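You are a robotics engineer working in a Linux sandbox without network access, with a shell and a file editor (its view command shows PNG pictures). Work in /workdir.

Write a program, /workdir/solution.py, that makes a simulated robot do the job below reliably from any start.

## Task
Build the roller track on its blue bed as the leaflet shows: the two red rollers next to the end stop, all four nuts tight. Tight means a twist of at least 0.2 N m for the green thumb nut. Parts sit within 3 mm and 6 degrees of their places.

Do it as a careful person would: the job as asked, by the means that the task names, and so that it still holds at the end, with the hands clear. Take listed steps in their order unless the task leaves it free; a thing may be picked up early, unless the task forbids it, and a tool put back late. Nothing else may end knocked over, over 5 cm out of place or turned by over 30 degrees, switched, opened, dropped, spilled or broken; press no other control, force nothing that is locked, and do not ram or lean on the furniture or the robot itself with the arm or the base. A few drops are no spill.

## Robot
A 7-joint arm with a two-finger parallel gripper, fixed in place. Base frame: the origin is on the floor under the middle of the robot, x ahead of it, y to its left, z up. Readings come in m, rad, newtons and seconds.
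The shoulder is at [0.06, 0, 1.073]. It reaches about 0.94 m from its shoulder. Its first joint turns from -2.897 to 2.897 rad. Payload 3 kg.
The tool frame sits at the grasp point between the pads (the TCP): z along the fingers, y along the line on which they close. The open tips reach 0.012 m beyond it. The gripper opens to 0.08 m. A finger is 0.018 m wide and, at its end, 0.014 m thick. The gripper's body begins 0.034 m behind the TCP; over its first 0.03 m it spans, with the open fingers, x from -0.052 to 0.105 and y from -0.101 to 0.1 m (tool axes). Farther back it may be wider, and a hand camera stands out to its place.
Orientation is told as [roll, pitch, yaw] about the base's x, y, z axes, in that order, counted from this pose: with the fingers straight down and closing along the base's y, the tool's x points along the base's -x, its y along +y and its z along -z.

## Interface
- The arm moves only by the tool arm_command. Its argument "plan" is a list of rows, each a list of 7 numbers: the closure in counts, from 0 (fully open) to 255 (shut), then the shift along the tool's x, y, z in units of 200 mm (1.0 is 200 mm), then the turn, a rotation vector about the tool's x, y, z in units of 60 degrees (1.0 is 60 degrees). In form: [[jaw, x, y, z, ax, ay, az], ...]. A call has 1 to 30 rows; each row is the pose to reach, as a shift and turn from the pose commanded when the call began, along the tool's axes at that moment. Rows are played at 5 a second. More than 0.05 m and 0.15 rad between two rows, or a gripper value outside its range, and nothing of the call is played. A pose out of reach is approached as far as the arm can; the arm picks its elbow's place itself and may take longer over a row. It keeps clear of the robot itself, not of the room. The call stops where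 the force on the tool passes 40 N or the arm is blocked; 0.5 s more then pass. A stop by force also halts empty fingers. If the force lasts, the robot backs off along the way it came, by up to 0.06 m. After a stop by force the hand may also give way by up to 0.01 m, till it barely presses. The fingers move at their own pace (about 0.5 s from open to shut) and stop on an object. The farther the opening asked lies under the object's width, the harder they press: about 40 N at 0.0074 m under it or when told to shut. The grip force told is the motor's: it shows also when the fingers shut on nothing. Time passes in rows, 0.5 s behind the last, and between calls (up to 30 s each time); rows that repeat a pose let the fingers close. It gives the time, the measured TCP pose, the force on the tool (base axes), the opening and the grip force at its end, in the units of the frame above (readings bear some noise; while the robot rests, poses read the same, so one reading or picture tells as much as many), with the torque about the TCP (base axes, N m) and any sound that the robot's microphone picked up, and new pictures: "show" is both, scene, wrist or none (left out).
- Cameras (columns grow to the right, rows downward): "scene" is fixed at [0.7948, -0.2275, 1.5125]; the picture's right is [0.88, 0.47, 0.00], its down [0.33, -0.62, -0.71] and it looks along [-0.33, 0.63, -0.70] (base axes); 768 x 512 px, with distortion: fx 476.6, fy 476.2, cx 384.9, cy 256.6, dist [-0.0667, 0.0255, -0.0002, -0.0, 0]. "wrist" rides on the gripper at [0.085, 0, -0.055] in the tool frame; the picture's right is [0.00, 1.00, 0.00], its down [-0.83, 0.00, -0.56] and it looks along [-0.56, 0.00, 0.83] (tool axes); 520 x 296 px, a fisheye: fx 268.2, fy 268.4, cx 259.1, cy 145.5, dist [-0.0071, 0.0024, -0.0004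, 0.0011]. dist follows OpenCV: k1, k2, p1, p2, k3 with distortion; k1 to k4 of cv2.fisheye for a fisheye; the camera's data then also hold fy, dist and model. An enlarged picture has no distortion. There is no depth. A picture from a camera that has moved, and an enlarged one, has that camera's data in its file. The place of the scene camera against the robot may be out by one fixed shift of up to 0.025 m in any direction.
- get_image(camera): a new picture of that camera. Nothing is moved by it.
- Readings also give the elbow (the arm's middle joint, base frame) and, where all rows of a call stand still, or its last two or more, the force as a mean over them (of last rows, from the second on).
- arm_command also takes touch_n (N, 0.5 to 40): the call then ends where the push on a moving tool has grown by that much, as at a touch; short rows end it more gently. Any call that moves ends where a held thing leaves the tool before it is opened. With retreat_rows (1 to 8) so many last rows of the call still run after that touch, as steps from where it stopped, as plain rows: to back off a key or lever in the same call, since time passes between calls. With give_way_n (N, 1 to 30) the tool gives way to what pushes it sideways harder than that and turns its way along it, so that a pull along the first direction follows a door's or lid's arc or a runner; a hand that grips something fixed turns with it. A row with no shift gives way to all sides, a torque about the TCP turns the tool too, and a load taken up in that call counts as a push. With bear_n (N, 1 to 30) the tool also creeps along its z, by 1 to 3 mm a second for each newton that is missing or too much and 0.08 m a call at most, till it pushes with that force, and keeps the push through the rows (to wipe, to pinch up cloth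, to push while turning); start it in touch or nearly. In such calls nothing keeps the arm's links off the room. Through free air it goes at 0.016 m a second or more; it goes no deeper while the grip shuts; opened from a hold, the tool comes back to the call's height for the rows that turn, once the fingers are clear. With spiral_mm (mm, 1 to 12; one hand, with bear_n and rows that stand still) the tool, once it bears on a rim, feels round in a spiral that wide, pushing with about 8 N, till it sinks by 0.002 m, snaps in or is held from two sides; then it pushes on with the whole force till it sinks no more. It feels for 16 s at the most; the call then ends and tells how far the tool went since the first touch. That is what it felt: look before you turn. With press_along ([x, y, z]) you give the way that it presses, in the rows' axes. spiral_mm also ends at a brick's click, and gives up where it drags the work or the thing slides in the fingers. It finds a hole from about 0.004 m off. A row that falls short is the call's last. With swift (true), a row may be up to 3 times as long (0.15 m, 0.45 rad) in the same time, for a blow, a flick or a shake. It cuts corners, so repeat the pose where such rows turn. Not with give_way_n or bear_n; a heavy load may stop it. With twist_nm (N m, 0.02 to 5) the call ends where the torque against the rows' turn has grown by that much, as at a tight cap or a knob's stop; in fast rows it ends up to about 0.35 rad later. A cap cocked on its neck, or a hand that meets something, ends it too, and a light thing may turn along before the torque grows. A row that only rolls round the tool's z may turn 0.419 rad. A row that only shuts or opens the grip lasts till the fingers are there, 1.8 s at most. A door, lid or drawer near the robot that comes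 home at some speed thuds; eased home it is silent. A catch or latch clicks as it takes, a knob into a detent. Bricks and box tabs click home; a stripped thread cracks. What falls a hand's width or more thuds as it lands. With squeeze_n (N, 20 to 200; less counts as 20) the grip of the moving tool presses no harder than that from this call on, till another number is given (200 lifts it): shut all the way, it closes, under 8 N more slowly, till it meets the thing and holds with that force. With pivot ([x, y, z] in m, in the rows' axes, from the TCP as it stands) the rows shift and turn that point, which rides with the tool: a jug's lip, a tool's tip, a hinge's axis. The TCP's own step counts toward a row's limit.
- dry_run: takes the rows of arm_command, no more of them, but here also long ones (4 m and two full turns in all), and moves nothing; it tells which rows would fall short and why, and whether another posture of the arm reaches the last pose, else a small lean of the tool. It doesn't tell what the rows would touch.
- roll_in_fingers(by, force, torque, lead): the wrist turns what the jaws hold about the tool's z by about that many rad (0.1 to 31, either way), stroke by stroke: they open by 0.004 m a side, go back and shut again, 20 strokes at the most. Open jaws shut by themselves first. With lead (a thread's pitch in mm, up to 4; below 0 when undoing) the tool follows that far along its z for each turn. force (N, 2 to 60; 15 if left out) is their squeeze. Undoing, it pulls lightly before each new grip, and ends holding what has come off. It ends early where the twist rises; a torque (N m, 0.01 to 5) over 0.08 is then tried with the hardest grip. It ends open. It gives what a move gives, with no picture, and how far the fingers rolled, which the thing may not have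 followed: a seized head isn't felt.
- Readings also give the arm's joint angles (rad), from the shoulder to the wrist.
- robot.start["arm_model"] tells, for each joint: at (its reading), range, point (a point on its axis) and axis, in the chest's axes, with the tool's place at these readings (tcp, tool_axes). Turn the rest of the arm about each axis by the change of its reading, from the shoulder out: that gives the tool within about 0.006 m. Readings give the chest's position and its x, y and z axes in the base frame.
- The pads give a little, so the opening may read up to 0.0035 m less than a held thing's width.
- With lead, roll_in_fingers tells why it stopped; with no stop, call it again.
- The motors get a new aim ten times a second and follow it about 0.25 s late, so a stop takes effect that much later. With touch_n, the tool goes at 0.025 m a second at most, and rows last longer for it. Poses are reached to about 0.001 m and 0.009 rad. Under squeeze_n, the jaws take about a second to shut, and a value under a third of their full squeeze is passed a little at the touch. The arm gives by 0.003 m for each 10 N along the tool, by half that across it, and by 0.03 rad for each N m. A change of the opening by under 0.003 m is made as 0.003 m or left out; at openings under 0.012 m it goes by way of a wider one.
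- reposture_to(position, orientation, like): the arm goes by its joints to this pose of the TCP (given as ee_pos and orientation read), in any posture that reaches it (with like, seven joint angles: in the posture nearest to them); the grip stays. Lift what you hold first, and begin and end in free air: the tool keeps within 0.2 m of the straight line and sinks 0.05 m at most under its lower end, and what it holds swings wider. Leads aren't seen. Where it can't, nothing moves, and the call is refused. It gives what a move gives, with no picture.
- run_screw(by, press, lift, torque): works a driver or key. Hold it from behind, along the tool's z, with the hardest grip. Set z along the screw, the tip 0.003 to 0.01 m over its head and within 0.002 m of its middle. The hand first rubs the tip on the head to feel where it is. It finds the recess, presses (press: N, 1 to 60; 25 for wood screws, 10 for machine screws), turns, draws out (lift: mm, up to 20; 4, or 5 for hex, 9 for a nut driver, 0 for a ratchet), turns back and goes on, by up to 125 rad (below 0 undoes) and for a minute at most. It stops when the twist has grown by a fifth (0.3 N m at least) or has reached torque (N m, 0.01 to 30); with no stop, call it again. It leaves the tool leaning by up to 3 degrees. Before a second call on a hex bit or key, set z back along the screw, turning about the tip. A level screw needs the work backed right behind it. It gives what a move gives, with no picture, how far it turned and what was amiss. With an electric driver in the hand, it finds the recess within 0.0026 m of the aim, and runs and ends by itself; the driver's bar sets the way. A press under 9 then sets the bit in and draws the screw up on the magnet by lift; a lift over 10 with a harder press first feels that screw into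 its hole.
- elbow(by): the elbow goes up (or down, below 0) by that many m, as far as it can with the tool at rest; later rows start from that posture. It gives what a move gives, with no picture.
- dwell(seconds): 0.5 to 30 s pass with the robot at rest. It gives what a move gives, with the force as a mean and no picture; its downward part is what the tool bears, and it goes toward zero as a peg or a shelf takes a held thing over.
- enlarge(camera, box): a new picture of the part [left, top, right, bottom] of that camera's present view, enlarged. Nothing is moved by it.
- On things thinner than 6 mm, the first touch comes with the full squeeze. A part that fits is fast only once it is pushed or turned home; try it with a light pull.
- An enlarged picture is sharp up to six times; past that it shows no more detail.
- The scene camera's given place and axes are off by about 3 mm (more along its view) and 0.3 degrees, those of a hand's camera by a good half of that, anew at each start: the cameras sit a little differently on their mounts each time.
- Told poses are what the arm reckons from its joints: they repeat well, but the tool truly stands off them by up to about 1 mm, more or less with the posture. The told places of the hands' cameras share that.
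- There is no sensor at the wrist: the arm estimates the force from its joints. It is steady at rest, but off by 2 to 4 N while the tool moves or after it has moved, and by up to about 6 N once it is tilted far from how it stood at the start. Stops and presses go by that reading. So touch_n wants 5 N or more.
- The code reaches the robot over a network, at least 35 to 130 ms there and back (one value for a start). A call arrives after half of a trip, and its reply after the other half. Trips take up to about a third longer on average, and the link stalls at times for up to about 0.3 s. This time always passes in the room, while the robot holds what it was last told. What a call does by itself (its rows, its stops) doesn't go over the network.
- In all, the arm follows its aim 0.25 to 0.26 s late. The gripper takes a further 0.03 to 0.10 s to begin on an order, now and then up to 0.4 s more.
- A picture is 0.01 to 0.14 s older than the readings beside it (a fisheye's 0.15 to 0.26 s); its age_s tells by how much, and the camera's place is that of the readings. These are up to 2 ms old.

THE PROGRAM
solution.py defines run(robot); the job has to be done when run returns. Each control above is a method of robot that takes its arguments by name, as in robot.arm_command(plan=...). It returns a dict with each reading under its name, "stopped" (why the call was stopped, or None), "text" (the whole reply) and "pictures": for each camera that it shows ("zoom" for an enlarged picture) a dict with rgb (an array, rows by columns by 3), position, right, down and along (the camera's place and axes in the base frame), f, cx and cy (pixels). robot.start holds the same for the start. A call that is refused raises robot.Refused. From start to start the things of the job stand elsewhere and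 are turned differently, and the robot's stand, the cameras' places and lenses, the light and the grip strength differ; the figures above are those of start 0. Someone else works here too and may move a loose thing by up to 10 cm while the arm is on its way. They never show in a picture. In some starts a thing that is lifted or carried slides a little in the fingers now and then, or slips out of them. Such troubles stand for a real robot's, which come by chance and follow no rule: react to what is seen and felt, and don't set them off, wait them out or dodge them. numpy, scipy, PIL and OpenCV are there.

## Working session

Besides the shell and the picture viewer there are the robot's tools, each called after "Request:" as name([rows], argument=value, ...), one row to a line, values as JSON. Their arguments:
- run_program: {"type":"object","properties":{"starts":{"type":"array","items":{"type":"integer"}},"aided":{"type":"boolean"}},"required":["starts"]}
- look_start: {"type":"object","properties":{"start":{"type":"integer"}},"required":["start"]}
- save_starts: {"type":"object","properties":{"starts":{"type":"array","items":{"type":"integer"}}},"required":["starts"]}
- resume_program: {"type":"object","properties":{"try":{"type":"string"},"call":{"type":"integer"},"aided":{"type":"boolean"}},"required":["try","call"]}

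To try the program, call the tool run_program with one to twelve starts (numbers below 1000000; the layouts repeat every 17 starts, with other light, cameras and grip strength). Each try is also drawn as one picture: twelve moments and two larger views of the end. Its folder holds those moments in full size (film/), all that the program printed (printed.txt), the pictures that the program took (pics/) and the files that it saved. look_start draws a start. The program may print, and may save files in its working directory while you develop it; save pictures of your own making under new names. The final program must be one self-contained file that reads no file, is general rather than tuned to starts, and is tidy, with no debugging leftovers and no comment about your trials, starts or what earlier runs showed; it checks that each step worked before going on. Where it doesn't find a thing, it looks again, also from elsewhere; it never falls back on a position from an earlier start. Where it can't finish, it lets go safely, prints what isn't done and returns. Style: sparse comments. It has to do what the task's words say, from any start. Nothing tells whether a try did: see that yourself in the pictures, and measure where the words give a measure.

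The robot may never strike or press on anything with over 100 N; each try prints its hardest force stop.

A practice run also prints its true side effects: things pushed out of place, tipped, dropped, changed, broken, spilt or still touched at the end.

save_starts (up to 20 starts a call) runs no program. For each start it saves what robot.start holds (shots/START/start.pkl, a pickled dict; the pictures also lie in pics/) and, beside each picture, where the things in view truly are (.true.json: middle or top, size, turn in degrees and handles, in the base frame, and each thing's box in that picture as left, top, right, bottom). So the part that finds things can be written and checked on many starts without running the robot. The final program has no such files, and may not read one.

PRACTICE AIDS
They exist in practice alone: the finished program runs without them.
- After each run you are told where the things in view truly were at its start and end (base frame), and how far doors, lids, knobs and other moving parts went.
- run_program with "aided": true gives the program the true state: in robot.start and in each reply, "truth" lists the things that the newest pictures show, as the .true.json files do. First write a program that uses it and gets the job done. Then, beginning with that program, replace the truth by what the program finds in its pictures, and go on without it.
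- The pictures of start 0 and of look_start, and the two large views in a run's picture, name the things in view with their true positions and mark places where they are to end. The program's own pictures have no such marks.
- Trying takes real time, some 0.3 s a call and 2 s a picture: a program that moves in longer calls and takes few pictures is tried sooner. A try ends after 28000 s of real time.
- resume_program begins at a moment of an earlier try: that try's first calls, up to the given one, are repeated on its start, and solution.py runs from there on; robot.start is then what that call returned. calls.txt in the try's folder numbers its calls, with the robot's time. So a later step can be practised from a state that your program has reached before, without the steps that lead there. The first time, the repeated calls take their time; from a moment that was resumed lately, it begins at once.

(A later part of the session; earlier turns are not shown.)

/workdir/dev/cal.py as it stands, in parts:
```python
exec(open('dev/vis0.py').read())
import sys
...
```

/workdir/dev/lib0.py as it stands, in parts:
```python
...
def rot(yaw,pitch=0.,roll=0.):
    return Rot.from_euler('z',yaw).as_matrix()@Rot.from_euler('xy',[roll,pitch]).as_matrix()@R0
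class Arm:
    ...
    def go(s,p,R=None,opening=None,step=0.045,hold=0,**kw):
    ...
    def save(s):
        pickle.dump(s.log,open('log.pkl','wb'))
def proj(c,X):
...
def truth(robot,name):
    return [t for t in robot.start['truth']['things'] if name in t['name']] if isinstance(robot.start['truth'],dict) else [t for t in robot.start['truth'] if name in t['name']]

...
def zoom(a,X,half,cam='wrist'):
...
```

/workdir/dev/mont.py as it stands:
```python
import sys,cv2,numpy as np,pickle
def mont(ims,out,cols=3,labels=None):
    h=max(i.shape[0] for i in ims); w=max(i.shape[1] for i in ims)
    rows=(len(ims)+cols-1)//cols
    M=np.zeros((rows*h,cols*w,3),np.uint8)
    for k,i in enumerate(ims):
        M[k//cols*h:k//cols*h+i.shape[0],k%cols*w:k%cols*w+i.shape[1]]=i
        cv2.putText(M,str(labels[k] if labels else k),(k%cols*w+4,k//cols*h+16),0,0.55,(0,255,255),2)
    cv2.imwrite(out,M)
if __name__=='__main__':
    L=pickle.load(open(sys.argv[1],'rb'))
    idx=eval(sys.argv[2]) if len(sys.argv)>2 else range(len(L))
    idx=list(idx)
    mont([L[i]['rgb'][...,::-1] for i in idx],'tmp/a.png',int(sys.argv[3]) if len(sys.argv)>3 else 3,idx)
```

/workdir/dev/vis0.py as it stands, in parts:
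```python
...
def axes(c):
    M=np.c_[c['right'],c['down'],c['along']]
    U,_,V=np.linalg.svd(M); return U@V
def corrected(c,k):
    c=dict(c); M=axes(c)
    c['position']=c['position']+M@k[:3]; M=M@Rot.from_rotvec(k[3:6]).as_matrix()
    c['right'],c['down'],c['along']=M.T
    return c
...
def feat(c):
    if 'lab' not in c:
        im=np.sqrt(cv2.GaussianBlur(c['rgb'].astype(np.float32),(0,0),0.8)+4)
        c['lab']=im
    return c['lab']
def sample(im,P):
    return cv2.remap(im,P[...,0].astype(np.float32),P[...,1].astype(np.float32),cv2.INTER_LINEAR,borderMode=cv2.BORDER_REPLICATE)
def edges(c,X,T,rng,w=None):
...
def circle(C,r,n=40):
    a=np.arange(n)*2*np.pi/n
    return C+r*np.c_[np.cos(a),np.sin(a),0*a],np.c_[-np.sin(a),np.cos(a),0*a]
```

```bash
cd /workdir; cat > dev/geo.py <<'E'
exec(open('dev/vis0.py').read())
import sys; sys.path.insert(0,'dev')
from mont import mont
L=pickle.load(open('runs/006_start7/log.pkl','rb')); k=np.load('runs/006_start7/k.npy')
L=[corrected(c,k) for c in L]
def Bf(X,pose=(0.3992,0.538,math.radians(-44),0.7404)):
    X=np.array(X,float)/1e3; c,s=math.cos(pose[2]),math.sin(pose[2])
    return np.stack([pose[0]+c*X[...,0]-s*X[...,1],pose[1]+s*X[...,0]+c*X[...,1],pose[3]+X[...,2]],-1)
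def ortho(c,x0,x1,y0,y1,z,sc=6,grid=10,pose=None):
    xs=np.arange(x0,x1,1/sc); ys=np.arange(y1,y0,-1/sc)
    X=np.stack([*np.meshgrid(xs,ys),np.full((len(ys),len(xs)),z)],-1)
    P=proj(c,(Bf(X) if pose is None else Bf(X,pose)).reshape(-1,3)).reshape(len(ys),len(xs),2)
    im=cv2.remap(c['rgb'],P[...,0].astype('f'),P[...,1].astype('f'),cv2.INTER_LINEAR)
    im=(np.clip(im/np.percentile(im,99.5),0,1)**0.6*255).astype(np.uint8)[...,::-1].copy()
    for x in range(int(math.ceil(x0/grid)*grid),x1,grid):
        for y in range(int(math.ceil(y0/grid)*grid),y1,grid):
            cv2.drawMarker(im,(int((x-x0)*sc),int((y1-y)*sc)),(0,0,255),0,5)
        cv2.putText(im,str(x),(int((x-x0)*sc)-12,im.shape[0]-4),0,0.35,(0,255,255),1)
    for y in range(int(math.ceil(y0/grid)*grid),y1,grid): cv2.putText(im,str(y),(im.shape[1]-28,int((y1-y)*sc)+4),0,0.35,(0,255,255),1)
    return im
if __name__=='__main__':
    ims=[ortho(L[i],-185,-115,-95,-45,33) for i in (18,19,20)]+[ortho(L[i],95,165,-95,-45,33) for i in (25,26,27)]+[ortho(L[i],110,180,-45,45,5)[::1] for i in (28,29,30)]
    mont(ims,'tmp/a.png',3)
E
python3 dev/geo.py
```

```text
(no output)
```

View /workdir/tmp/a.png

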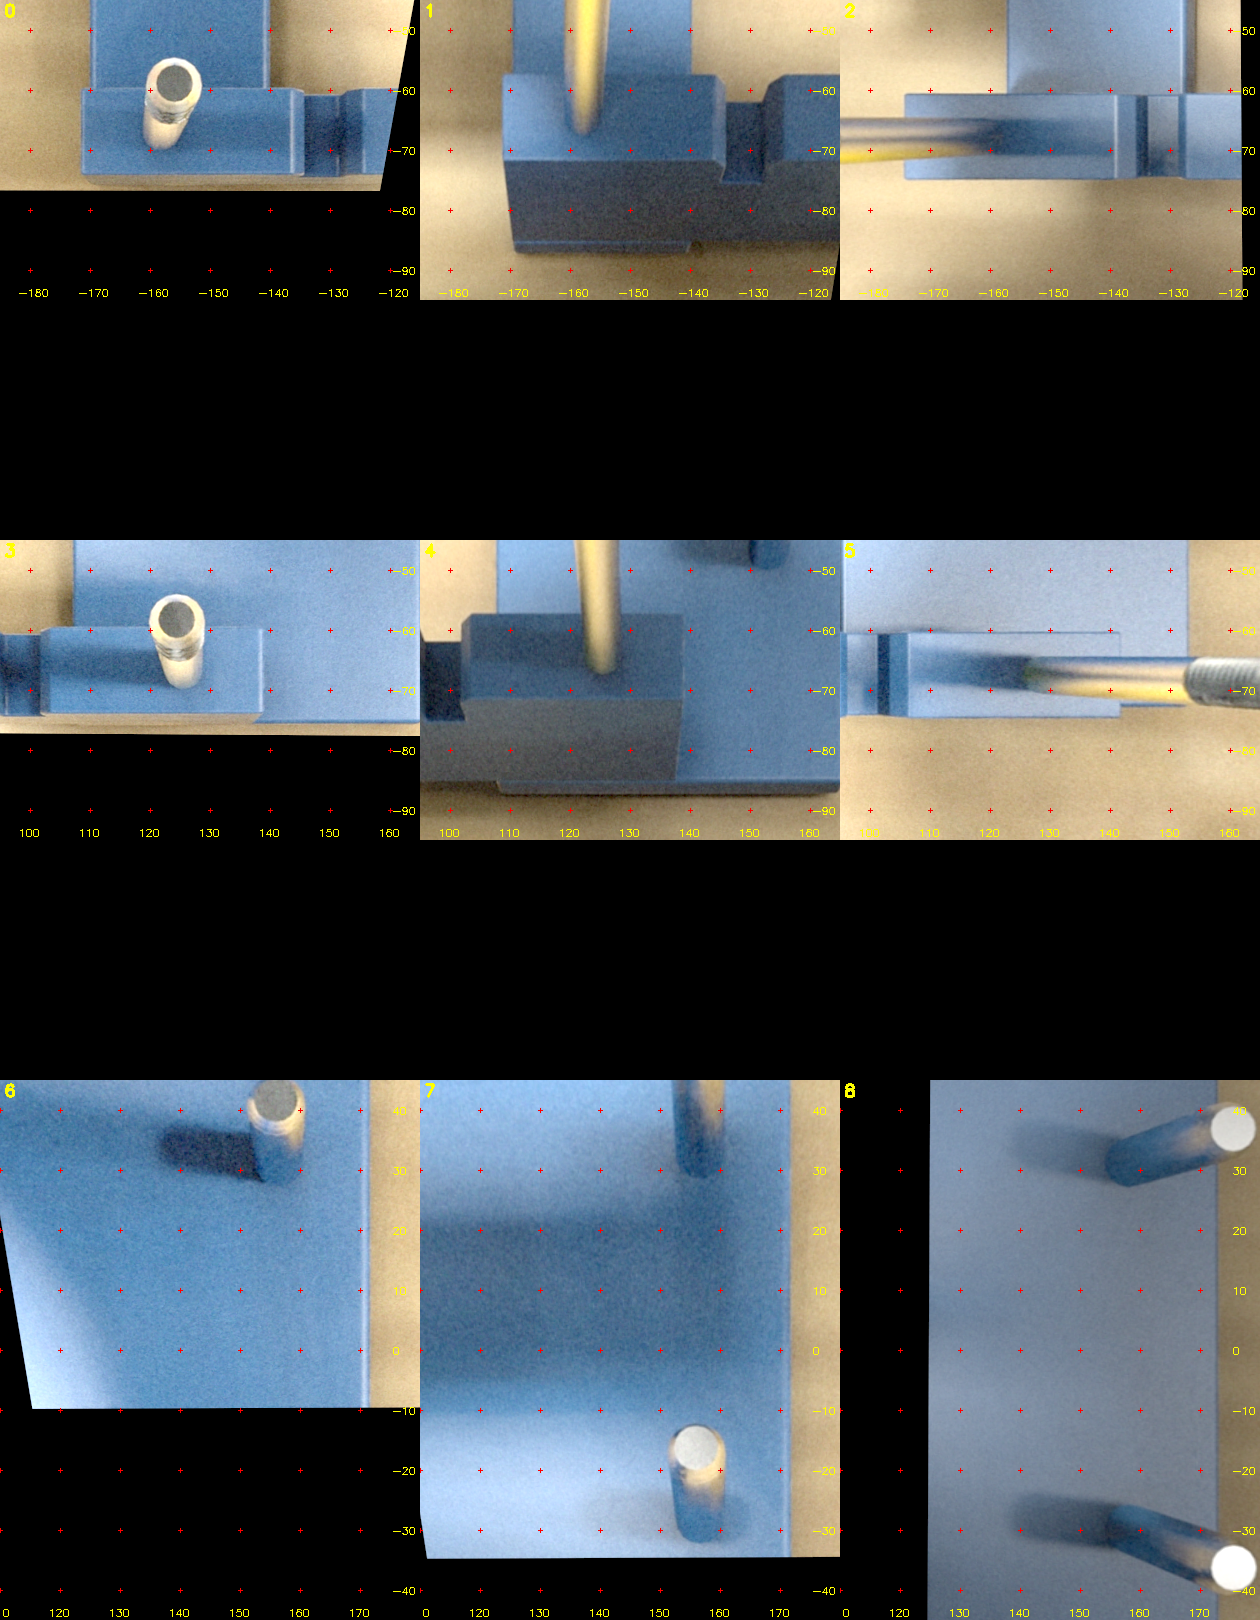

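```bash
cd /workdir; cat > dev/geo2.py <<'E'
exec(open('dev/geo.py').read().split("if __name__")[0])
P0=dict(x=399.2,y=538,yaw=-44,z=740.4,x0=-171.5,x1=138.5,yi=60,yo=74,top=39,pl=6,py=75,a0=-170,a1=-140,b0=108,b1=171.5)
names=list(P0)
def boxes(g):
    return np.array([[[g['x0'],g['yi'],g['pl']],[g['x1'],g['yo'],g['top']]],[[g['x0'],-g['yo'],g['pl']],[g['x1'],-g['yi'],g['top']]],
      [[g['a0'],-g['py'],0],[g['a1'],g['py'],g['pl']]],[[g['b0'],-g['py'],0],[g['b1'],g['py'],g['pl']]]])
def samples(B,B0):
    X=[];T=[]
    for (lo,hi),(l0,h0) in zip(B,B0):
        for ax in range(3):
            n=max(1,int((h0[ax]-l0[ax])/1.5)); t=(np.arange(n)+.5)/n
            o=[i for i in range(3) if i!=ax]
            for a in (lo,hi):
                for b in (lo,hi):
                    p=np.zeros((n,3)); p[:,ax]=lo[ax]+t*(hi[ax]-lo[ax]); p[:,o[0]]=a[o[0]]; p[:,o[1]]=b[o[1]]
                    X.append(p); T.append(np.tile(np.eye(3)[ax],(n,1)))
    return np.vstack(X),np.vstack(T)
def hits(o,D,B):
    with np.errstate(all='ignore'):
        t0=(B[None,:,0]-o)/D[:,None]; t1=(B[None,:,1]-o)/D[:,None]
    return (np.minimum(t0,t1).max(2)<np.maximum(t0,t1).min(2)).any(1)
def pose(g): return (g['x']/1e3,g['y']/1e3,math.radians(g['yaw']),g['z']/1e3)
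def measure(c,g,rng):
    B=boxes(g); X,T=samples(B,boxes(P0)); ps=pose(g)
    Rz=Rot.from_euler('z',ps[2]).as_matrix(); o=Rz.T@(c['position']-[ps[0],ps[1],ps[3]])*1e3
    D=X-o; N=np.cross(D,T); N/=np.linalg.norm(N,axis=1)[:,None]
    m=(hits(o,D+0.05*N,B)!=hits(o,D-0.05*N,B))&(hits(o,D+2*N,B)!=hits(o,D-2*N,B))
    slot=np.abs((X[:,0]+131.5+23)%46-23)<7
    m&=~(slot&(X[:,2]>30))&(X[:,2]>1)
    p=proj(c,Bf(X,ps)); H,W=c['rgb'].shape[:2]; m&=(p[:,0]>8)&(p[:,0]<W-8)&(p[:,1]>8)&(p[:,1]<H-8)&((Bf(X,ps)-c['position'])@c['along']>0.02)
    c['lab']=cv2.GaussianBlur(c['rgb'].astype(np.float32),(0,0),0.6)
    e,n,s=edges(c,Bf(X[m],ps),T[m]@Rz.T,rng,np.array([-1.,0,1]))
    k=s>1.0
    return np.flatnonzero(m)[k],e[k],n[k]
def fit(cs,g,free,rngs=(8,4,3)):
    g=dict(g)
    for rng in rngs:
        M=[measure(c,g,rng) for c in cs]
        def res(x):
            h=dict(g,**dict(zip(free,x))); X=Bf(samples(boxes(h),boxes(P0))[0],pose(h))
            return np.concatenate([((proj(c,X[i])-e)*n).sum(1)*np.linalg.norm(X[i]-c['position'],axis=1)/c['f']*1e3 for c,(i,e,n) in zip(cs,M)])
        s=least_squares(res,[g[f] for f in free],loss='cauchy',f_scale=0.3); g.update(zip(free,s.x))
    return g,np.median(np.abs(s.fun)),len(s.fun)
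if __name__=='__main__':
    cs=[c for c in L if c['tag']=='bed']
    g,r,n=fit(cs,P0,[f for f in names if f not in('z','b1')])
    print({k:round(float(v),2) for k,v in g.items()},r,n)
    for i,c in enumerate(L):
        if c['tag'] in('bed','wide','widez'):
            h,r,n=fit([c],g,['x','y','yaw'],(4,3)); Xc=np.linalg.solve(Rot.from_euler('z',pose(g)[2]).as_matrix(),c.get('X',np.array([.399,.538,0]))-[.399,.538,0])*1e3
            print(i,c['tag'],np.round((Bf(Xc,pose(h))-Bf(Xc,pose(g)))[:2]*1e3,2),round(math.radians(h['yaw']-g['yaw'])*1e3,1),round(r,2),n)
    for X0,r,idx in (((-158,-67,87),2,(18,19,20)),((-158,67,87),2,(21,22)),((125,67,87),2,(23,24)),((125,-67,87),2,(25,26,27)),((156,30,32),3,(28,29,30)),((156,-30,32),3,(25,26,29,30))):
        for c in L: c.pop('lab',None)
        best=None
        gr=np.mgrid[-3:3.1:.4,-2:2.1:.4,-5:5.1:.4].reshape(3,-1).T+X0; sc=0
        for i in idx:
            c=L[i]; im=feat(c); G=np.sqrt((cv2.Sobel(im,cv2.CV_32F,1,0)**2+cv2.Sobel(im,cv2.CV_32F,0,1)**2).sum(2))
            Xs=gr[:,None]+circle(np.zeros(3),r,24)[0][None]
            sc=sc+np.sqrt(sample(G,proj(c,Bf(Xs,pose(g)).reshape(-1,3)).reshape(len(gr),-1,2))).sum(1)
        x=np.r_[gr[sc.argmax()],r]
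        for it in range(3):
            E=[edges(L[i],Bf(circle(x[:3],x[3])[0],pose(g)),circle(x[:3],1)[1]@Rot.from_euler('z',pose(g)[2]).as_matrix().T,3) for i in idx]
            s=least_squares(lambda x:np.concatenate([((proj(L[i],Bf(circle(x[:3],x[3])[0],pose(g)))-e[0])*e[1]).sum(1) for i,e in zip(idx,E)]),x,loss='cauchy',f_scale=.6); x=s.x
        print(np.round(x,2),np.median(np.abs(s.fun)).round(2))
E
python3 dev/geo2.py
```

```text
Traceback (most recent call last):
  File "/workdir/dev/geo2.py", line 46, in <module>
    g,r,n=fit(cs,P0,[f for f in names if f not in('z','b1')])
          ~~~^^^^^^^^^^^^^^^^^^^^^^^^^^^^^^^^^^^^^^^^^^^^^^^^
  File "/workdir/dev/geo2.py", line 38, in fit
    M=[measure(c,g,rng) for c in cs]
       ~~~~~~~^^^^^^^^^
  File "/workdir/dev/geo2.py", line 32, in measure
    e,n,s=edges(c,Bf(X[m],ps),T[m]@Rz.T,rng,np.array([-1.,0,1]))
          ~~~~~^^^^^^^^^^^^^^^^^^^^^^^^^^^^^^^^^^^^^^^^^^^^^^^^^
  File "<string>", line 24, in edges
  File "<string>", line 24, in <genexpr>
  File "<string>", line 20, in sample
cv2.error: OpenCV(4.12.0) /io/opencv/modules/imgproc/src/imgwarp.cpp:1703: error: (-215:Assertion failed) !_map1.empty() in function 'remap'
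```

```bash
cd /workdir; sed -i 's/^    c\[.lab.\]=cv2.GaussianBlur(c\[.rgb.\].astype(np.float32),(0,0),0.6)/    if not m.any(): print("none",c["X"],p.min(0),p.max(0)); m[0]=True\n&/' dev/geo2.py; python3 dev/geo2.py
```

```text
none [0.2366195  0.60305823 0.79      ] [-1756.56632416     1.90873454] [1122.10348436  732.30760253]
none [0.2366195  0.60305823 0.79      ] [-1414.15112108   111.1817958 ] [1007.02187431  699.54122058]
{'x': 399.57, 'y': 538.39, 'yaw': -43.91, 'z': 740.4, 'x0': -206.62, 'x1': 138.6, 'yi': 61.04, 'yo': 74.9, 'top': 37.97, 'pl': 7.51, 'py': 74.75, 'a0': -171.27, 'a1': -151.96, 'b0': 30.78, 'b1': 171.5} 0.06648122287684008 622
18 bed [0.16 0.3 ] -1.3 0.02 70
19 bed [0.42 0.07] -1.4 0.02 90
20 bed [0.1  0.03] -1.0 0.02 69
21 bed [ 0.5  -0.68] 3.1 0.02 30
22 bed [ 0.08 -0.11] 8.0 0.11 57
23 bed [-0.    0.15] 1.1 0.01 37
24 bed [0.17 0.17] 0.8 0.02 58
25 bed [0.01 0.21] -0.4 0.01 73
26 bed [0.44 0.55] -0.6 0.01 77
27 bed [-0.25  0.06] -1.1 0.03 68
28 bed [-0.15 -0.07] -0.6 0.03 95
29 bed [-0.05 -0.14] -0.4 0.01 99
30 bed [-7.27 -7.66] 0.2 0.02 66
31 wide [-1.5   0.78] -3.1 0.19 389
32 widez [-0.39  0.46] -1.0 0.11 430
33 wide [-0.24 -0.81] -2.4 0.37 550
34 widez [-0.08 -0.23] -2.9 0.52 594
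35 wide [ 1.34 -0.55] -2.9 0.34 579
36 widez [ 0.31 -0.19] -1.4 0.14 578
[-158.25  -67.74   87.29    1.96] 0.59
[-157.6    68.     86.88    1.95] 0.2
[125.56  68.06  87.31   1.95] 0.16
[125.5  -67.88  87.11   1.96] 0.38
[156.89  30.08  37.72   3.07] 0.34
[157.7  -30.35  36.23   3.1 ] 1.08
```

```bash
cd /workdir; python3 - <<'E'
s=open('dev/geo2.py').read()
s=s.replace("P0=dict(x=399.2,y=538,yaw=-44,z=740.4,x0=-171.5,x1=138.5,yi=60,yo=74,top=39,pl=6,py=75,a0=-170,a1=-140,b0=108,b1=171.5)","P0=dict(x=399.57,y=538.39,yaw=-43.95,z=740.4,x0=-171.5,x1=138.5,yi=61,yo=75,top=38,pl=6,py=75,a0=-170,a1=-140,b0=108,b1=171.5)")
s=s.replace("return np.concatenate([((proj(c,X[i])","return np.concatenate([(x-[g0[f] for f in free])*0.1]+[((proj(c,X[i])").replace("    g=dict(g)\n","    g=dict(g); g0=dict(g)\n")
s=s.replace("for X0,r,idx in","for X0,r,idx in [] and")
open('dev/geo2.py','w').write(s)
E
python3 dev/geo2.py; python3 - <<'E'
exec(open('/workdir/dev/geo.py').read().split("if __name__")[0])
ps=(.39957,.53839,math.radians(-43.93),.7404)
ims=[ortho(L[18],-150,-115,-80,-55,38,12,5,ps),ortho(L[25],90,125,-80,-55,38,12,5,ps),ortho(L[21],-150,-115,55,80,38,12,5,ps)]
def side(c,x0,x1,y,sc=12):
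    xs=np.arange(x0,x1,1/sc); zs=np.arange(45,20,-1/sc); X,Z=np.meshgrid(xs,zs)
    P=proj(c,Bf(np.stack([X,X*0+y,Z],-1),ps).reshape(-1,3)).reshape(*X.shape,2)
    im=cv2.remap(c['rgb'],P[...,0].astype('f'),P[...,1].astype('f'),cv2.INTER_LINEAR)
    im=(np.clip(im/np.percentile(im,80),0,1)**0.8*255).astype(np.uint8)[...,::-1].copy()
    for x in range(x0,x1,5):
        for z in range(20,45,5): cv2.drawMarker(im,(int((x-x0)*sc),int((45-z)*sc)),(0,0,255),0,5)
    return im
ims+=[side(L[19],-150,-115,-75),side(L[22],-150,-115,61),side(L[24],90,125,61)]
mont(ims,'tmp/a.png',3)
E
```

```text
{'x': 399.59, 'y': 538.48, 'yaw': -43.93, 'z': 740.4, 'x0': -170.88, 'x1': 138.6, 'yi': 61.1, 'yo': 74.94, 'top': 37.87, 'pl': 7.56, 'py': 74.77, 'a0': -171.04, 'a1': -140.0, 'b0': 107.98, 'b1': 171.5} 0.10197974954576891 1047
18 bed [-0.07  0.36] -1.6 0.03 86
19 bed [0.3  0.32] -2.2 0.04 89
20 bed [-0.06  0.04] -0.5 0.02 77
21 bed [ 0.29 -0.71] 2.5 0.02 50
22 bed [-0.13 -0.09] 6.6 0.07 80
23 bed [-0.04  0.1 ] 1.6 0.02 59
24 bed [0.2  0.15] -0.8 0.02 83
25 bed [0.04 0.16] 0.0 0.01 79
26 bed [0.08 0.11] -0.3 0.01 93
27 bed [-0.21  0.07] -0.9 0.04 83
28 bed [-0.14 -0.11] -0.3 0.03 112
29 bed [-0.05 -0.18] -0.3 0.02 120
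30 bed [0.13 0.  ] 0.6 0.02 69
31 wide [-1.56  0.72] -2.6 0.23 534
32 widez [-0.46  0.39] -0.7 0.14 579
33 wide [-0.04 -0.73] 0.3 0.34 660
34 widez [ 0.04 -0.18] -1.4 0.55 781
35 wide [ 1.22 -0.51] -2.3 0.31 607
36 widez [ 0.17 -0.16] -0.8 0.13 660
```

View /workdir/tmp/a.png

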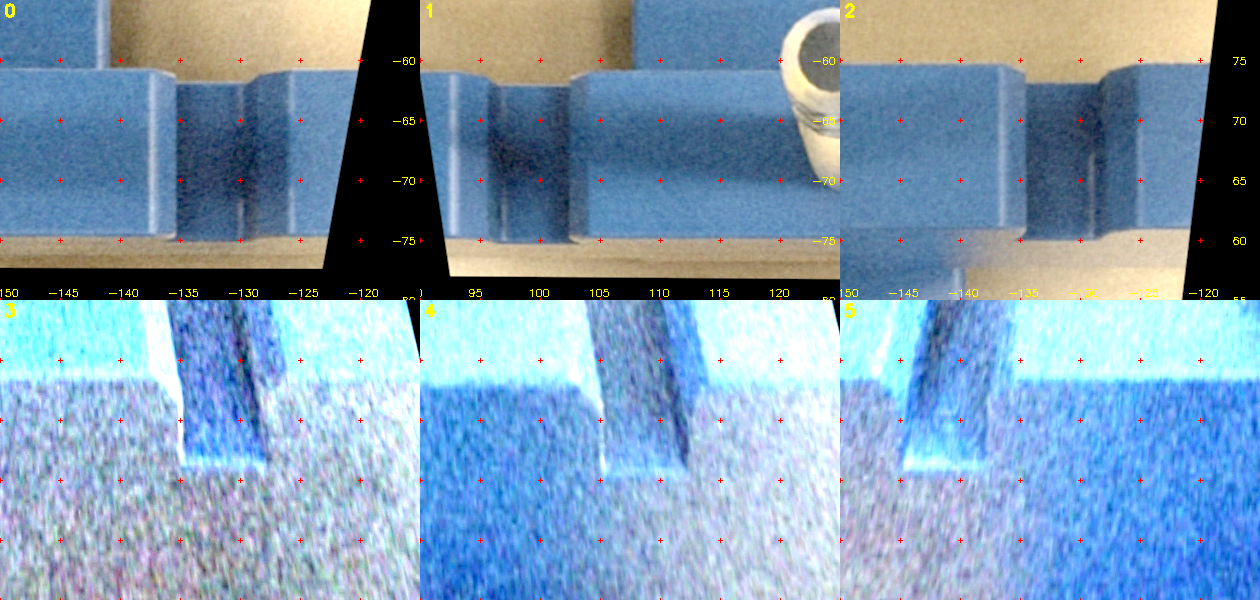

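```bash
cd /workdir; cat > dev/e4.py <<'E'
def run(robot):
    a=Arm(robot)
    def T(name,i=0):
        t=truth(robot,name)[i]; y=math.radians(t['yaw']); return np.array(t['centre']),y,np.array([math.cos(y),math.sin(y),0])
    def view(X,yaw,h,dx,half,tag):
        R=rot(yaw); a.go(X+[0,0,h]-dx*R[:,0],R,hold=2); zoom(a,X,half); a.log[-1]['tag']=tag
    c,y,u=T('keeper',1)
    for s in (1,-1):
        view(c+s*0.142*u+[0,0,0.003],y+math.pi/2,0.06,0.06,70,'keeper')
    view(c-0.142*u+[0,0,0.003],y+math.pi/2,0.06,0.0,50,'keeper')
    view(c,y+math.pi/2,0.16,0.03,148,'bars')
    c,y,u=T('rail',0)
    for s in (1,-1):
        view(c+s*0.142*u+[0,0,0.006],y+math.pi/2,0.06,0.06,70,'rail')
    c,y,u=T('red',0)
    view(c,y+math.pi,0.2,0.02,148,'rack')
    view(c+0.06*u,y+math.pi,0.08,0.06,80,'roller')
    view(c-0.06*u,y+math.pi,0.08,0.06,80,'roller')
    view(c+0.06*u,y+math.pi/2,0.06,0.0,80,'roller')
    a.go(a.p+[0,0,0.1],rot(0.8))
    c,y,u=T('stop',0)
    a.go(c+[0,0,0.2],rot(0.3))
    view(c+[0,0,0.03],0,0.08,0.06,130,'stop')
    view(c+[0,0,0.03],0,0.08,0.0,130,'stop')
    cam=robot.start['pictures']['scene']
    uv=cv2.undistortPoints(np.array([[[525.,327.]]]),np.array([[cam['f'],0,cam['cx']],[0,cam['fy'],cam['cy']],[0,0,1]]),cam['dist'])[0,0]
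    d=cam['right']*uv[0]+cam['down']*uv[1]+cam['along']; N=cam['position']+d*(0.752-cam['position'][2])/d[2]
    view(N,0.5,0.07,0.06,60,'nut'); view(N,0.5,0.07,0.0,50,'nut'); view(N,0.5+math.pi,0.07,0.0,50,'nut') if 0 else None
    view(N,0.5,0.07,-0.06,50,'nut')
    P=np.array([0.55,0.2,0.95]); az=math.atan2(*(P-cam['position'])[1::-1])
    for op,yaw in ((0.03,az),(0.03,az+math.pi/2-math.pi)):
        a.go(P,rot(yaw),opening=op,hold=3); zoom(a,P+[0,0,0.02],45,'scene'); a.log[-1]['tag']='finger'
        zoom(a,P+[0,0,0.08],130,'scene'); a.log[-1]['tag']='hand'
    a.save()
E
cat dev/lib0.py dev/e4.py > solution.py
```

```text
(no output)
```

Request:
run_program(starts=[7], aided=true)

```text
start 7: the program ran to its end; ended at 47 s after 38 calls; force stops 0; side effects: none; picture: runs/007_start7/film.png
truly, at the start (base frame, m): track bed middle [0.399, 0.538, 0.783], turned -44.0 degrees; steel roller middle [0.0, 0.63, 0.764], turned -145.0 degrees; steel roller middle [0.229, 0.791, 0.764], turned -145.0 degrees; steel roller middle [0.092, 0.695, 0.764], turned -145.0 degrees; steel roller middle [0.138, 0.727, 0.764], turned -145.0 degrees; red brake roller middle [0.046, 0.663, 0.764], turned -145.0 degrees; red brake roller middle [0.183, 0.759, 0.764], turned -145.0 degrees; keeper bar middle [0.206, 0.398, 0.753], turned -45.0 degrees; yellow guide rail middle [0.256, 0.447, 0.756], turned -45.0 degrees; keeper bar middle [0.231, 0.422, 0.753], turned -45.0 degrees; yellow guide rail middle [0.281, 0.472, 0.756], turned -45.0 degrees; short spacer middle [0.486, 0.265, 0.749], turned -107.0 degrees; short spacer middle [0.688, 0.423, 0.749], turned 108.0 degrees; short spacer middle [0.474, 0.317, 0.749], turned 95.0 degrees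; short spacer middle [0.629, 0.3, 0.749], turned -13.0 degrees; end stop middle [0.684, 0.224, 0.77], turned 177.0 degrees
truly, at the end (base frame, m): track bed middle [0.399, 0.538, 0.783], turned -44.0 degrees; steel roller middle [0.0, 0.63, 0.764], turned -145.0 degrees; steel roller middle [0.229, 0.791, 0.764], turned -145.0 degrees; steel roller middle [0.092, 0.695, 0.764], turned -145.0 degrees; steel roller middle [0.138, 0.727, 0.764], turned -145.0 degrees; red brake roller middle [0.046, 0.663, 0.764], turned -145.0 degrees; red brake roller middle [0.183, 0.759, 0.764], turned -145.0 degrees; keeper bar middle [0.206, 0.398, 0.753], turned -45.0 degrees; yellow guide rail middle [0.256, 0.447, 0.756], turned -45.0 degrees; keeper bar middle [0.231, 0.422, 0.753], turned -45.0 degrees; yellow guide rail middle [0.281, 0.472, 0.756], turned -45.0 degrees; short spacer middle [0.486, 0.265, 0.749], turned -107.0 degrees; short spacer middle [0.688, 0.423, 0.749], turned 108.0 degrees; short spacer middle [0.474, 0.317, 0.749], turned 95.0 degrees; short spacer middle [0.629, 0.3, 0.749], turned -13.0 degrees; end stop middle [0.684, 0.224, 0.77], turned 177.0 degrees
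```

```bash
cd /workdir; cat > dev/geo3.py <<'E'
exec(open('dev/geo.py').read().split("if __name__")[0])
L=pickle.load(open('runs/007_start7/log.pkl','rb'))
L=[corrected(c,k) if c['cam']=='wrist' else c for c in L]
print([(i,c['tag']) for i,c in enumerate(L)])
def O(i,w,h,z,sc,yaw,grid=10):
    X=L[i]['X']; return ortho(L[i],-w,w,-h,h,z,sc,grid,(X[0],X[1],math.radians(yaw),0.7404))
ims=[O(0,20,15,16,9,-45,5),O(1,20,15,16,9,-45,5),O(4,20,15,22,9,-45,5),O(5,20,15,22,9,-45,5),
O(7,30,22,24,6,-145),O(8,30,22,24,6,-145),O(10,40,60,60,4,177)[:,:].transpose(1,0,2)[25:295,60:420],O(11,40,60,60,4,177).transpose(1,0,2)[25:295,60:420],
O(12,20,15,12,9,0,5),O(13,20,15,12,9,0,5),O(14,20,15,12,9,0,5),cv2.resize(L[9]['rgb'][...,::-1],(270,270))]
mont([np.ascontiguousarray(i) for i in ims],'tmp/a.png',4)
mont([cv2.resize(L[i]['rgb'][...,::-1],None,fx=.8,fy=.8) for i in (15,16,17,18)],'tmp/b.png',2)
E
python3 dev/geo3.py
```

```text
[(0, 'keeper'), (1, 'keeper'), (2, 'keeper'), (3, 'bars'), (4, 'rail'), (5, 'rail'), (6, 'rack'), (7, 'roller'), (8, 'roller'), (9, 'roller'), (10, 'stop'), (11, 'stop'), (12, 'nut'), (13, 'nut'), (14, 'nut'), (15, 'finger'), (16, 'hand'), (17, 'finger'), (18, 'hand')]
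```

View /workdir/tmp/a.png

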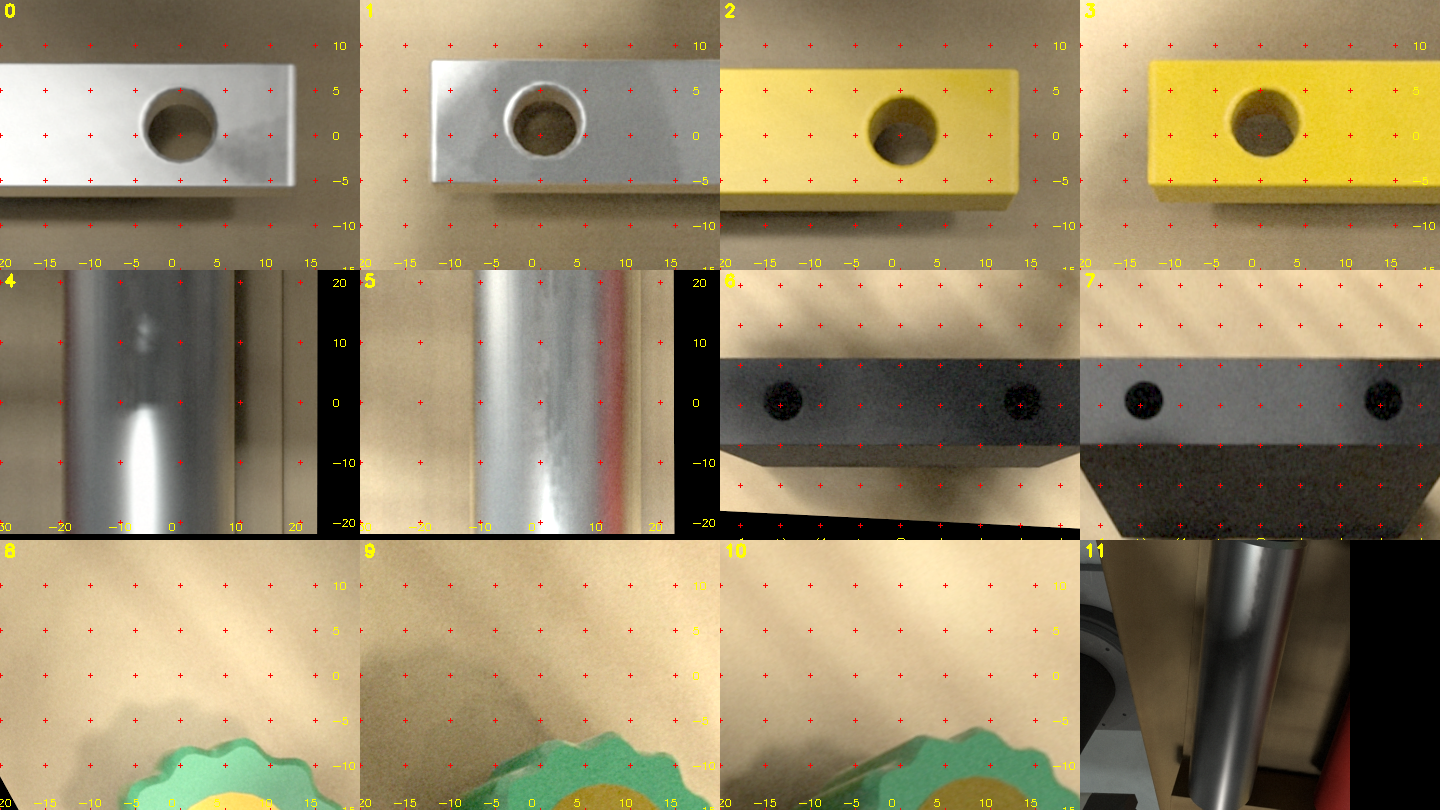

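View /workdir/tmp/b.png

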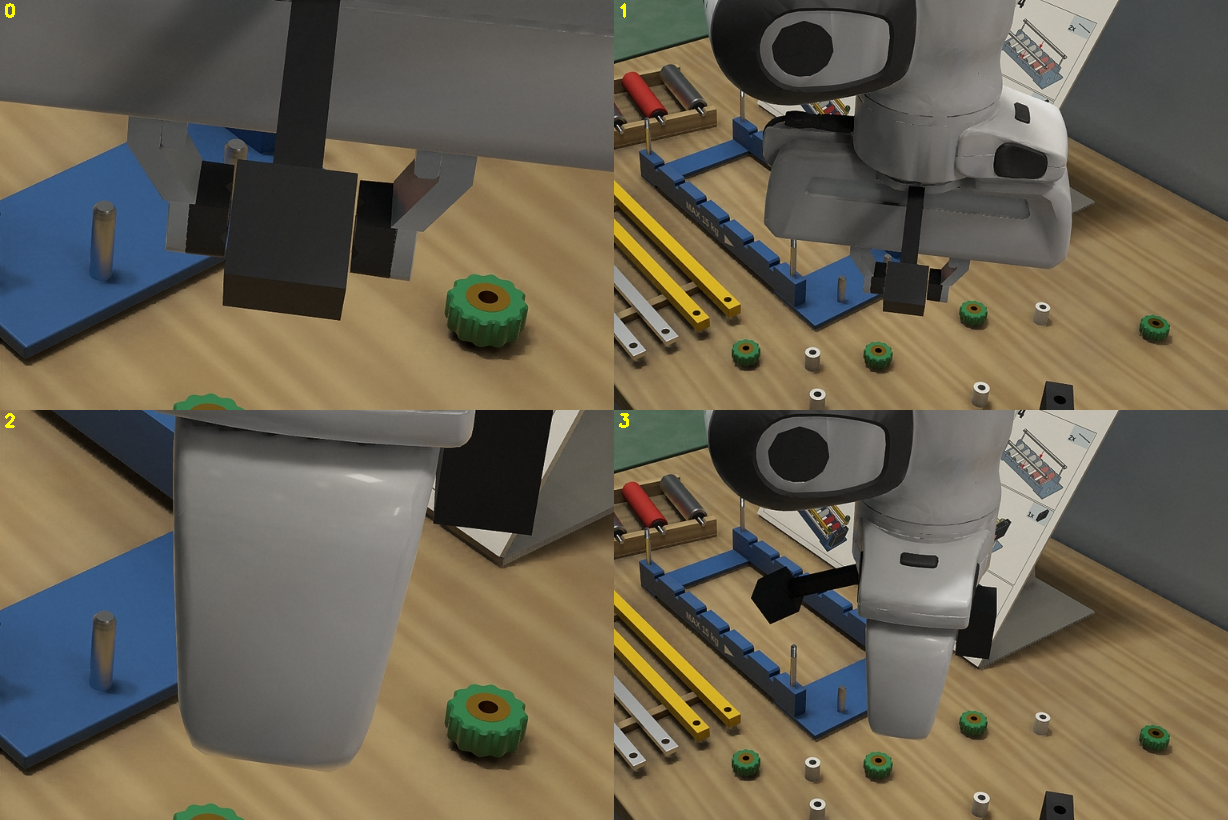

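```bash
cd /workdir; cat > dev/geo3.py <<'E'
exec(open('dev/geo.py').read().split("if __name__")[0])
L=pickle.load(open('runs/007_start7/log.pkl','rb'))
L=[corrected(c,k) if c['cam']=='wrist' else c for c in L]
def O(i,w,h,z,sc,yaw,grid=10,off=(0,0)):
    X=L[i]['X']; return ortho(L[i],-w,w,-h,h,z,sc,grid,(X[0]+off[0]/1e3,X[1]+off[1]/1e3,math.radians(yaw),0.7404))
ims=[O(i,20,20,14,9,0,5,(5,-20)) for i in (12,13,14)]
top=np.hstack(ims)
b=O(6,180,95,24,3,-145,20,(40,28))
cv2.imwrite('tmp/a.png',np.vstack([top,b]))
E
python3 dev/geo3.py
```

```text
(no output)
```

View /workdir/tmp/a.png

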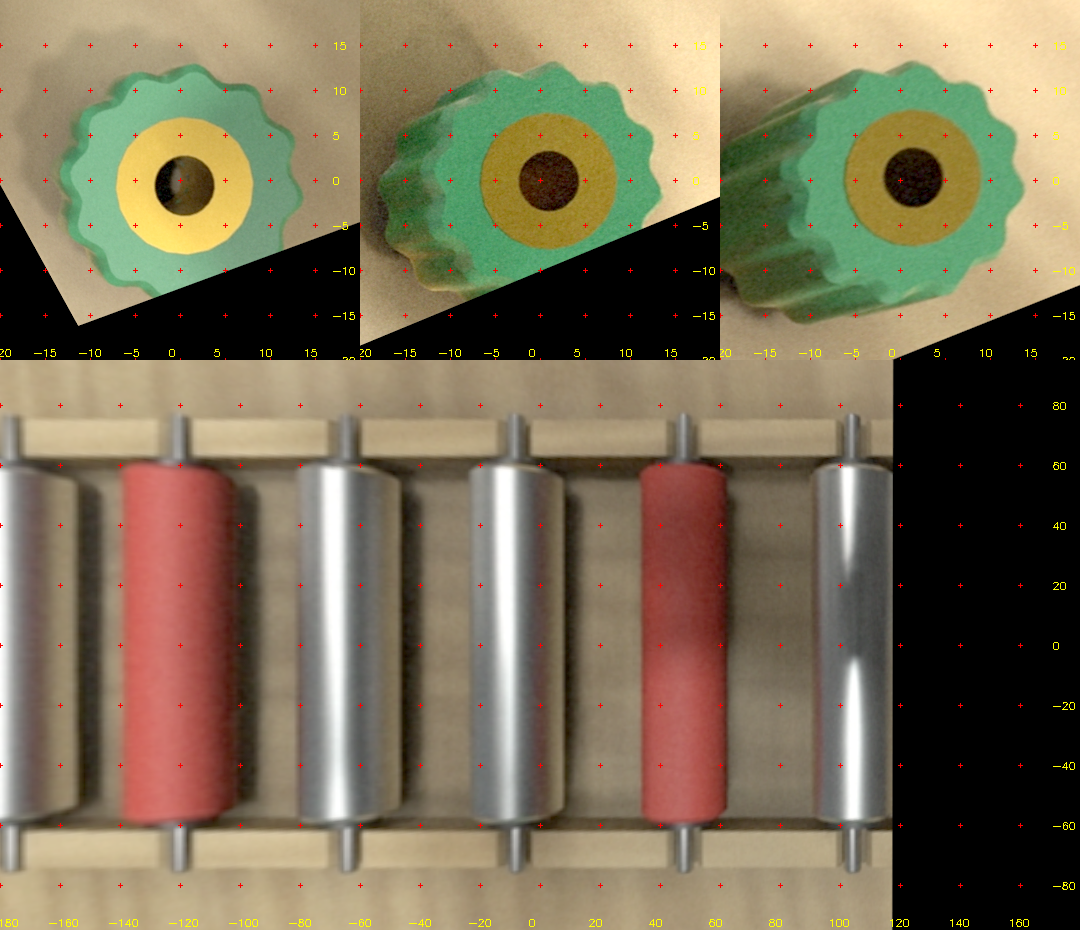

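```bash
cd /workdir; cat > dev/leaf.py <<'E'
exec(open('dev/vis0.py').read())
import json
def rays(c,uv):
    K=np.array([[c['f'],0,c['cx']],[0,c['fy'],c['cy']],[0,0,1]])
    n=cv2.undistortPoints(np.array(uv,float).reshape(-1,1,2),K,np.array(c['dist']))[:,0]
    return np.c_[n,np.ones(len(n))]@axes(c).T
for i in range(17):
    c=pickle.load(open(f'shots/{i}/start.pkl','rb'))['pictures']['scene']
    T=json.load(open(f'shots/{i}/pics/000_scene.true.json'))['things']; b=T[0]
    man={0:(540,180),1:(270,170),2:(500,170),3:(580,170),4:(210,150),5:(510,160),6:(180,180),7:(500,170),8:(570,180),9:(550,200),10:(235,160),11:(510,150),12:(280,220),13:(260,180),14:(320,145),15:(480,140),16:(560,190)}[i]
    im=cv2.GaussianBlur(c['rgb'].astype(np.float32),(0,0),0.7)
    w=im[man[1]-25:man[1]+25,man[0]-25:man[0]+25].reshape(-1,3); w=w[w.sum(1)>np.percentile(w.sum(1),60)].mean(0)
    r=im/w; m=((r.min(2)>0.68)&(r.max(2)-r.min(2)<0.16)).astype(np.uint8)
    m=cv2.morphologyEx(m,cv2.MORPH_CLOSE,np.ones((3,3)))
    cs=cv2.findContours(m,cv2.RETR_EXTERNAL,cv2.CHAIN_APPROX_NONE)[0]
    cn=[x for x in cs if cv2.pointPolygonTest(cv2.convexHull(x),man,False)>0]; cn=max(cn,key=cv2.contourArea)
    q=cv2.approxPolyN(cv2.convexHull(cn).astype(np.float32),4)[0]
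    y=math.radians(b['yaw']); y=y if y<0 else y-np.pi
    def corners(x):
        u=np.array([np.cos(x[2]),np.sin(x[2]),0]); v=np.array([-u[1],u[0],0]); o=np.array([x[0],x[1],0.74]); up=v*np.sin(x[5])+np.array([0,0,np.cos(x[5])])
        return np.array([o-u*x[3]/2,o+u*x[3]/2,o+u*x[3]/2+up*x[4],o-u*x[3]/2+up*x[4]])
    best=None
    for sg in (1,-1):
      for k in range(4):
        qq=np.roll(q[::sg],k,0)
        s=least_squares(lambda x:(proj(c,corners(x))-qq).ravel(),[b['centre'][0]+.12,b['centre'][1]+.12,y,.38,.27,.4],bounds=([-2,-2,y-.8,.2,.15,0],[2,2,y+.8,.6,.5,1]))
        if best is None or s.cost<best.cost: best=s
    x=best.x; v=np.array([-np.sin(x[2]),np.cos(x[2])]); u=np.array([v[1],-v[0]])
    yb=math.radians(b['yaw']); ub=np.array([np.cos(yb),np.sin(yb)]); vb=np.array([-ub[1],ub[0]]); o=np.array(b['centre'][:2])-0.0162*ub
    st=[o+a*0.142*ub+s*0.068*vb for a in(-1,1) for s in (-1,1)]
    d=sorted([((x[:2]-p)@v,(p-x[:2])@u) for p in st])[:2]
    sp=[(round((x[:2]-t['centre'][:2])@v,3),round((t['centre'][:2]-x[:2])@u,2)) for t in T if 'spacer' in t['name']]
    print(i,np.round(x[:2],3),round(np.degrees(x[2])),np.round(x[3:5],3),round(np.degrees(x[5])),round(best.cost,1),'far studs',np.round(d,3).tolist(),'reach',round(max(np.linalg.norm(p-[.06,0]) for p in st),2),[list(map(float,s)) for s in sp if s[0]<.12])
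E
python3 dev/leaf.py
```

```text
0 [0.624 0.661] -46 [0.435 0.308] 30 0.1 far studs [[0.081, -0.131], [0.108, 0.152]] reach 0.81 [[0.024, 0.28]]
1 [0.557 0.694] -44 [0.43 0.31] 29 3.5 far studs [[0.089, 0.172], [0.097, -0.112]] reach 0.78 [[0.094, 0.37]]
2 [0.722 0.462] -42 [0.412 0.31 ] 32 5.0 far studs [[0.092, -0.19], [0.097, 0.094]] reach 0.74 [[0.118, 0.26]]
3 [0.564 0.619] -45 [0.428 0.307] 30 0.1 far studs [[0.104, 0.116], [0.107, -0.168]] reach 0.73 [[0.049, 0.05]]
4 [0.954 0.036] -81 [0.429 0.306] 30 0.1 far studs [[0.034, -0.197], [0.135, 0.068]] reach 0.86 []
5 [0.656 0.658] -41 [0.438 0.31 ] 30 0.1 far studs [[0.138, -0.12], [0.156, 0.164]] reach 0.76 []
6 [0.652 0.625] -40 [0.437 0.31 ] 30 0.5 far studs [[0.061, -0.174], [0.067, 0.11]] reach 0.81 []
7 [0.47  0.698] -45 [0.436 0.31 ] 30 0.0 far studs [[0.094, 0.187], [0.098, -0.096]] reach 0.75 [[0.043, 0.35]]
8 [0.73 0.5 ] -36 [0.435 0.308] 30 0.6 far studs [[0.096, -0.249], [0.146, 0.03]] reach 0.71 [[0.101, 0.04]]
9 [0.687 0.505] -45 [0.43  0.307] 30 0.0 far studs [[0.078, 0.024], [0.095, -0.259]] reach 0.73 [[0.118, 0.19], [0.064, 0.16]]
10 [0.621 0.519] -44 [0.429 0.306] 30 0.1 far studs [[0.117, -0.232], [0.12, 0.052]] reach 0.68 [[0.094, 0.38]]
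11 [0.669 0.648] -38 [0.432 0.307] 30 0.3 far studs [[0.118, 0.115], [0.119, -0.169]] reach 0.79 []
12 [0.498 0.52 ] -45 [0.426 0.305] 30 0.1 far studs [[0.036, 0.102], [0.067, -0.181]] reach 0.66 [[0.05, 0.43]]
13 [0.516 0.614] -41 [0.442 0.314] 29 1.0 far studs [[0.082, 0.13], [0.091, -0.154]] reach 0.7 [[0.012, 0.29], [0.06, 0.29]]
14 [0.716 0.476] -41 [0.452 0.3  ] 33 47.9 far studs [[0.088, -0.255], [0.12, 0.027]] reach 0.7 [[0.094, 0.29]]
15 [0.538 0.552] -45 [0.428 0.305] 30 0.0 far studs [[0.064, 0.145], [0.093, -0.137]] reach 0.67 [[0.073, 0.39], [0.109, 0.24]]
16 [0.63  0.595] -38 [0.433 0.31 ] 30 0.4 far studs [[0.071, -0.272], [0.093, 0.012]] reach 0.77 []
```

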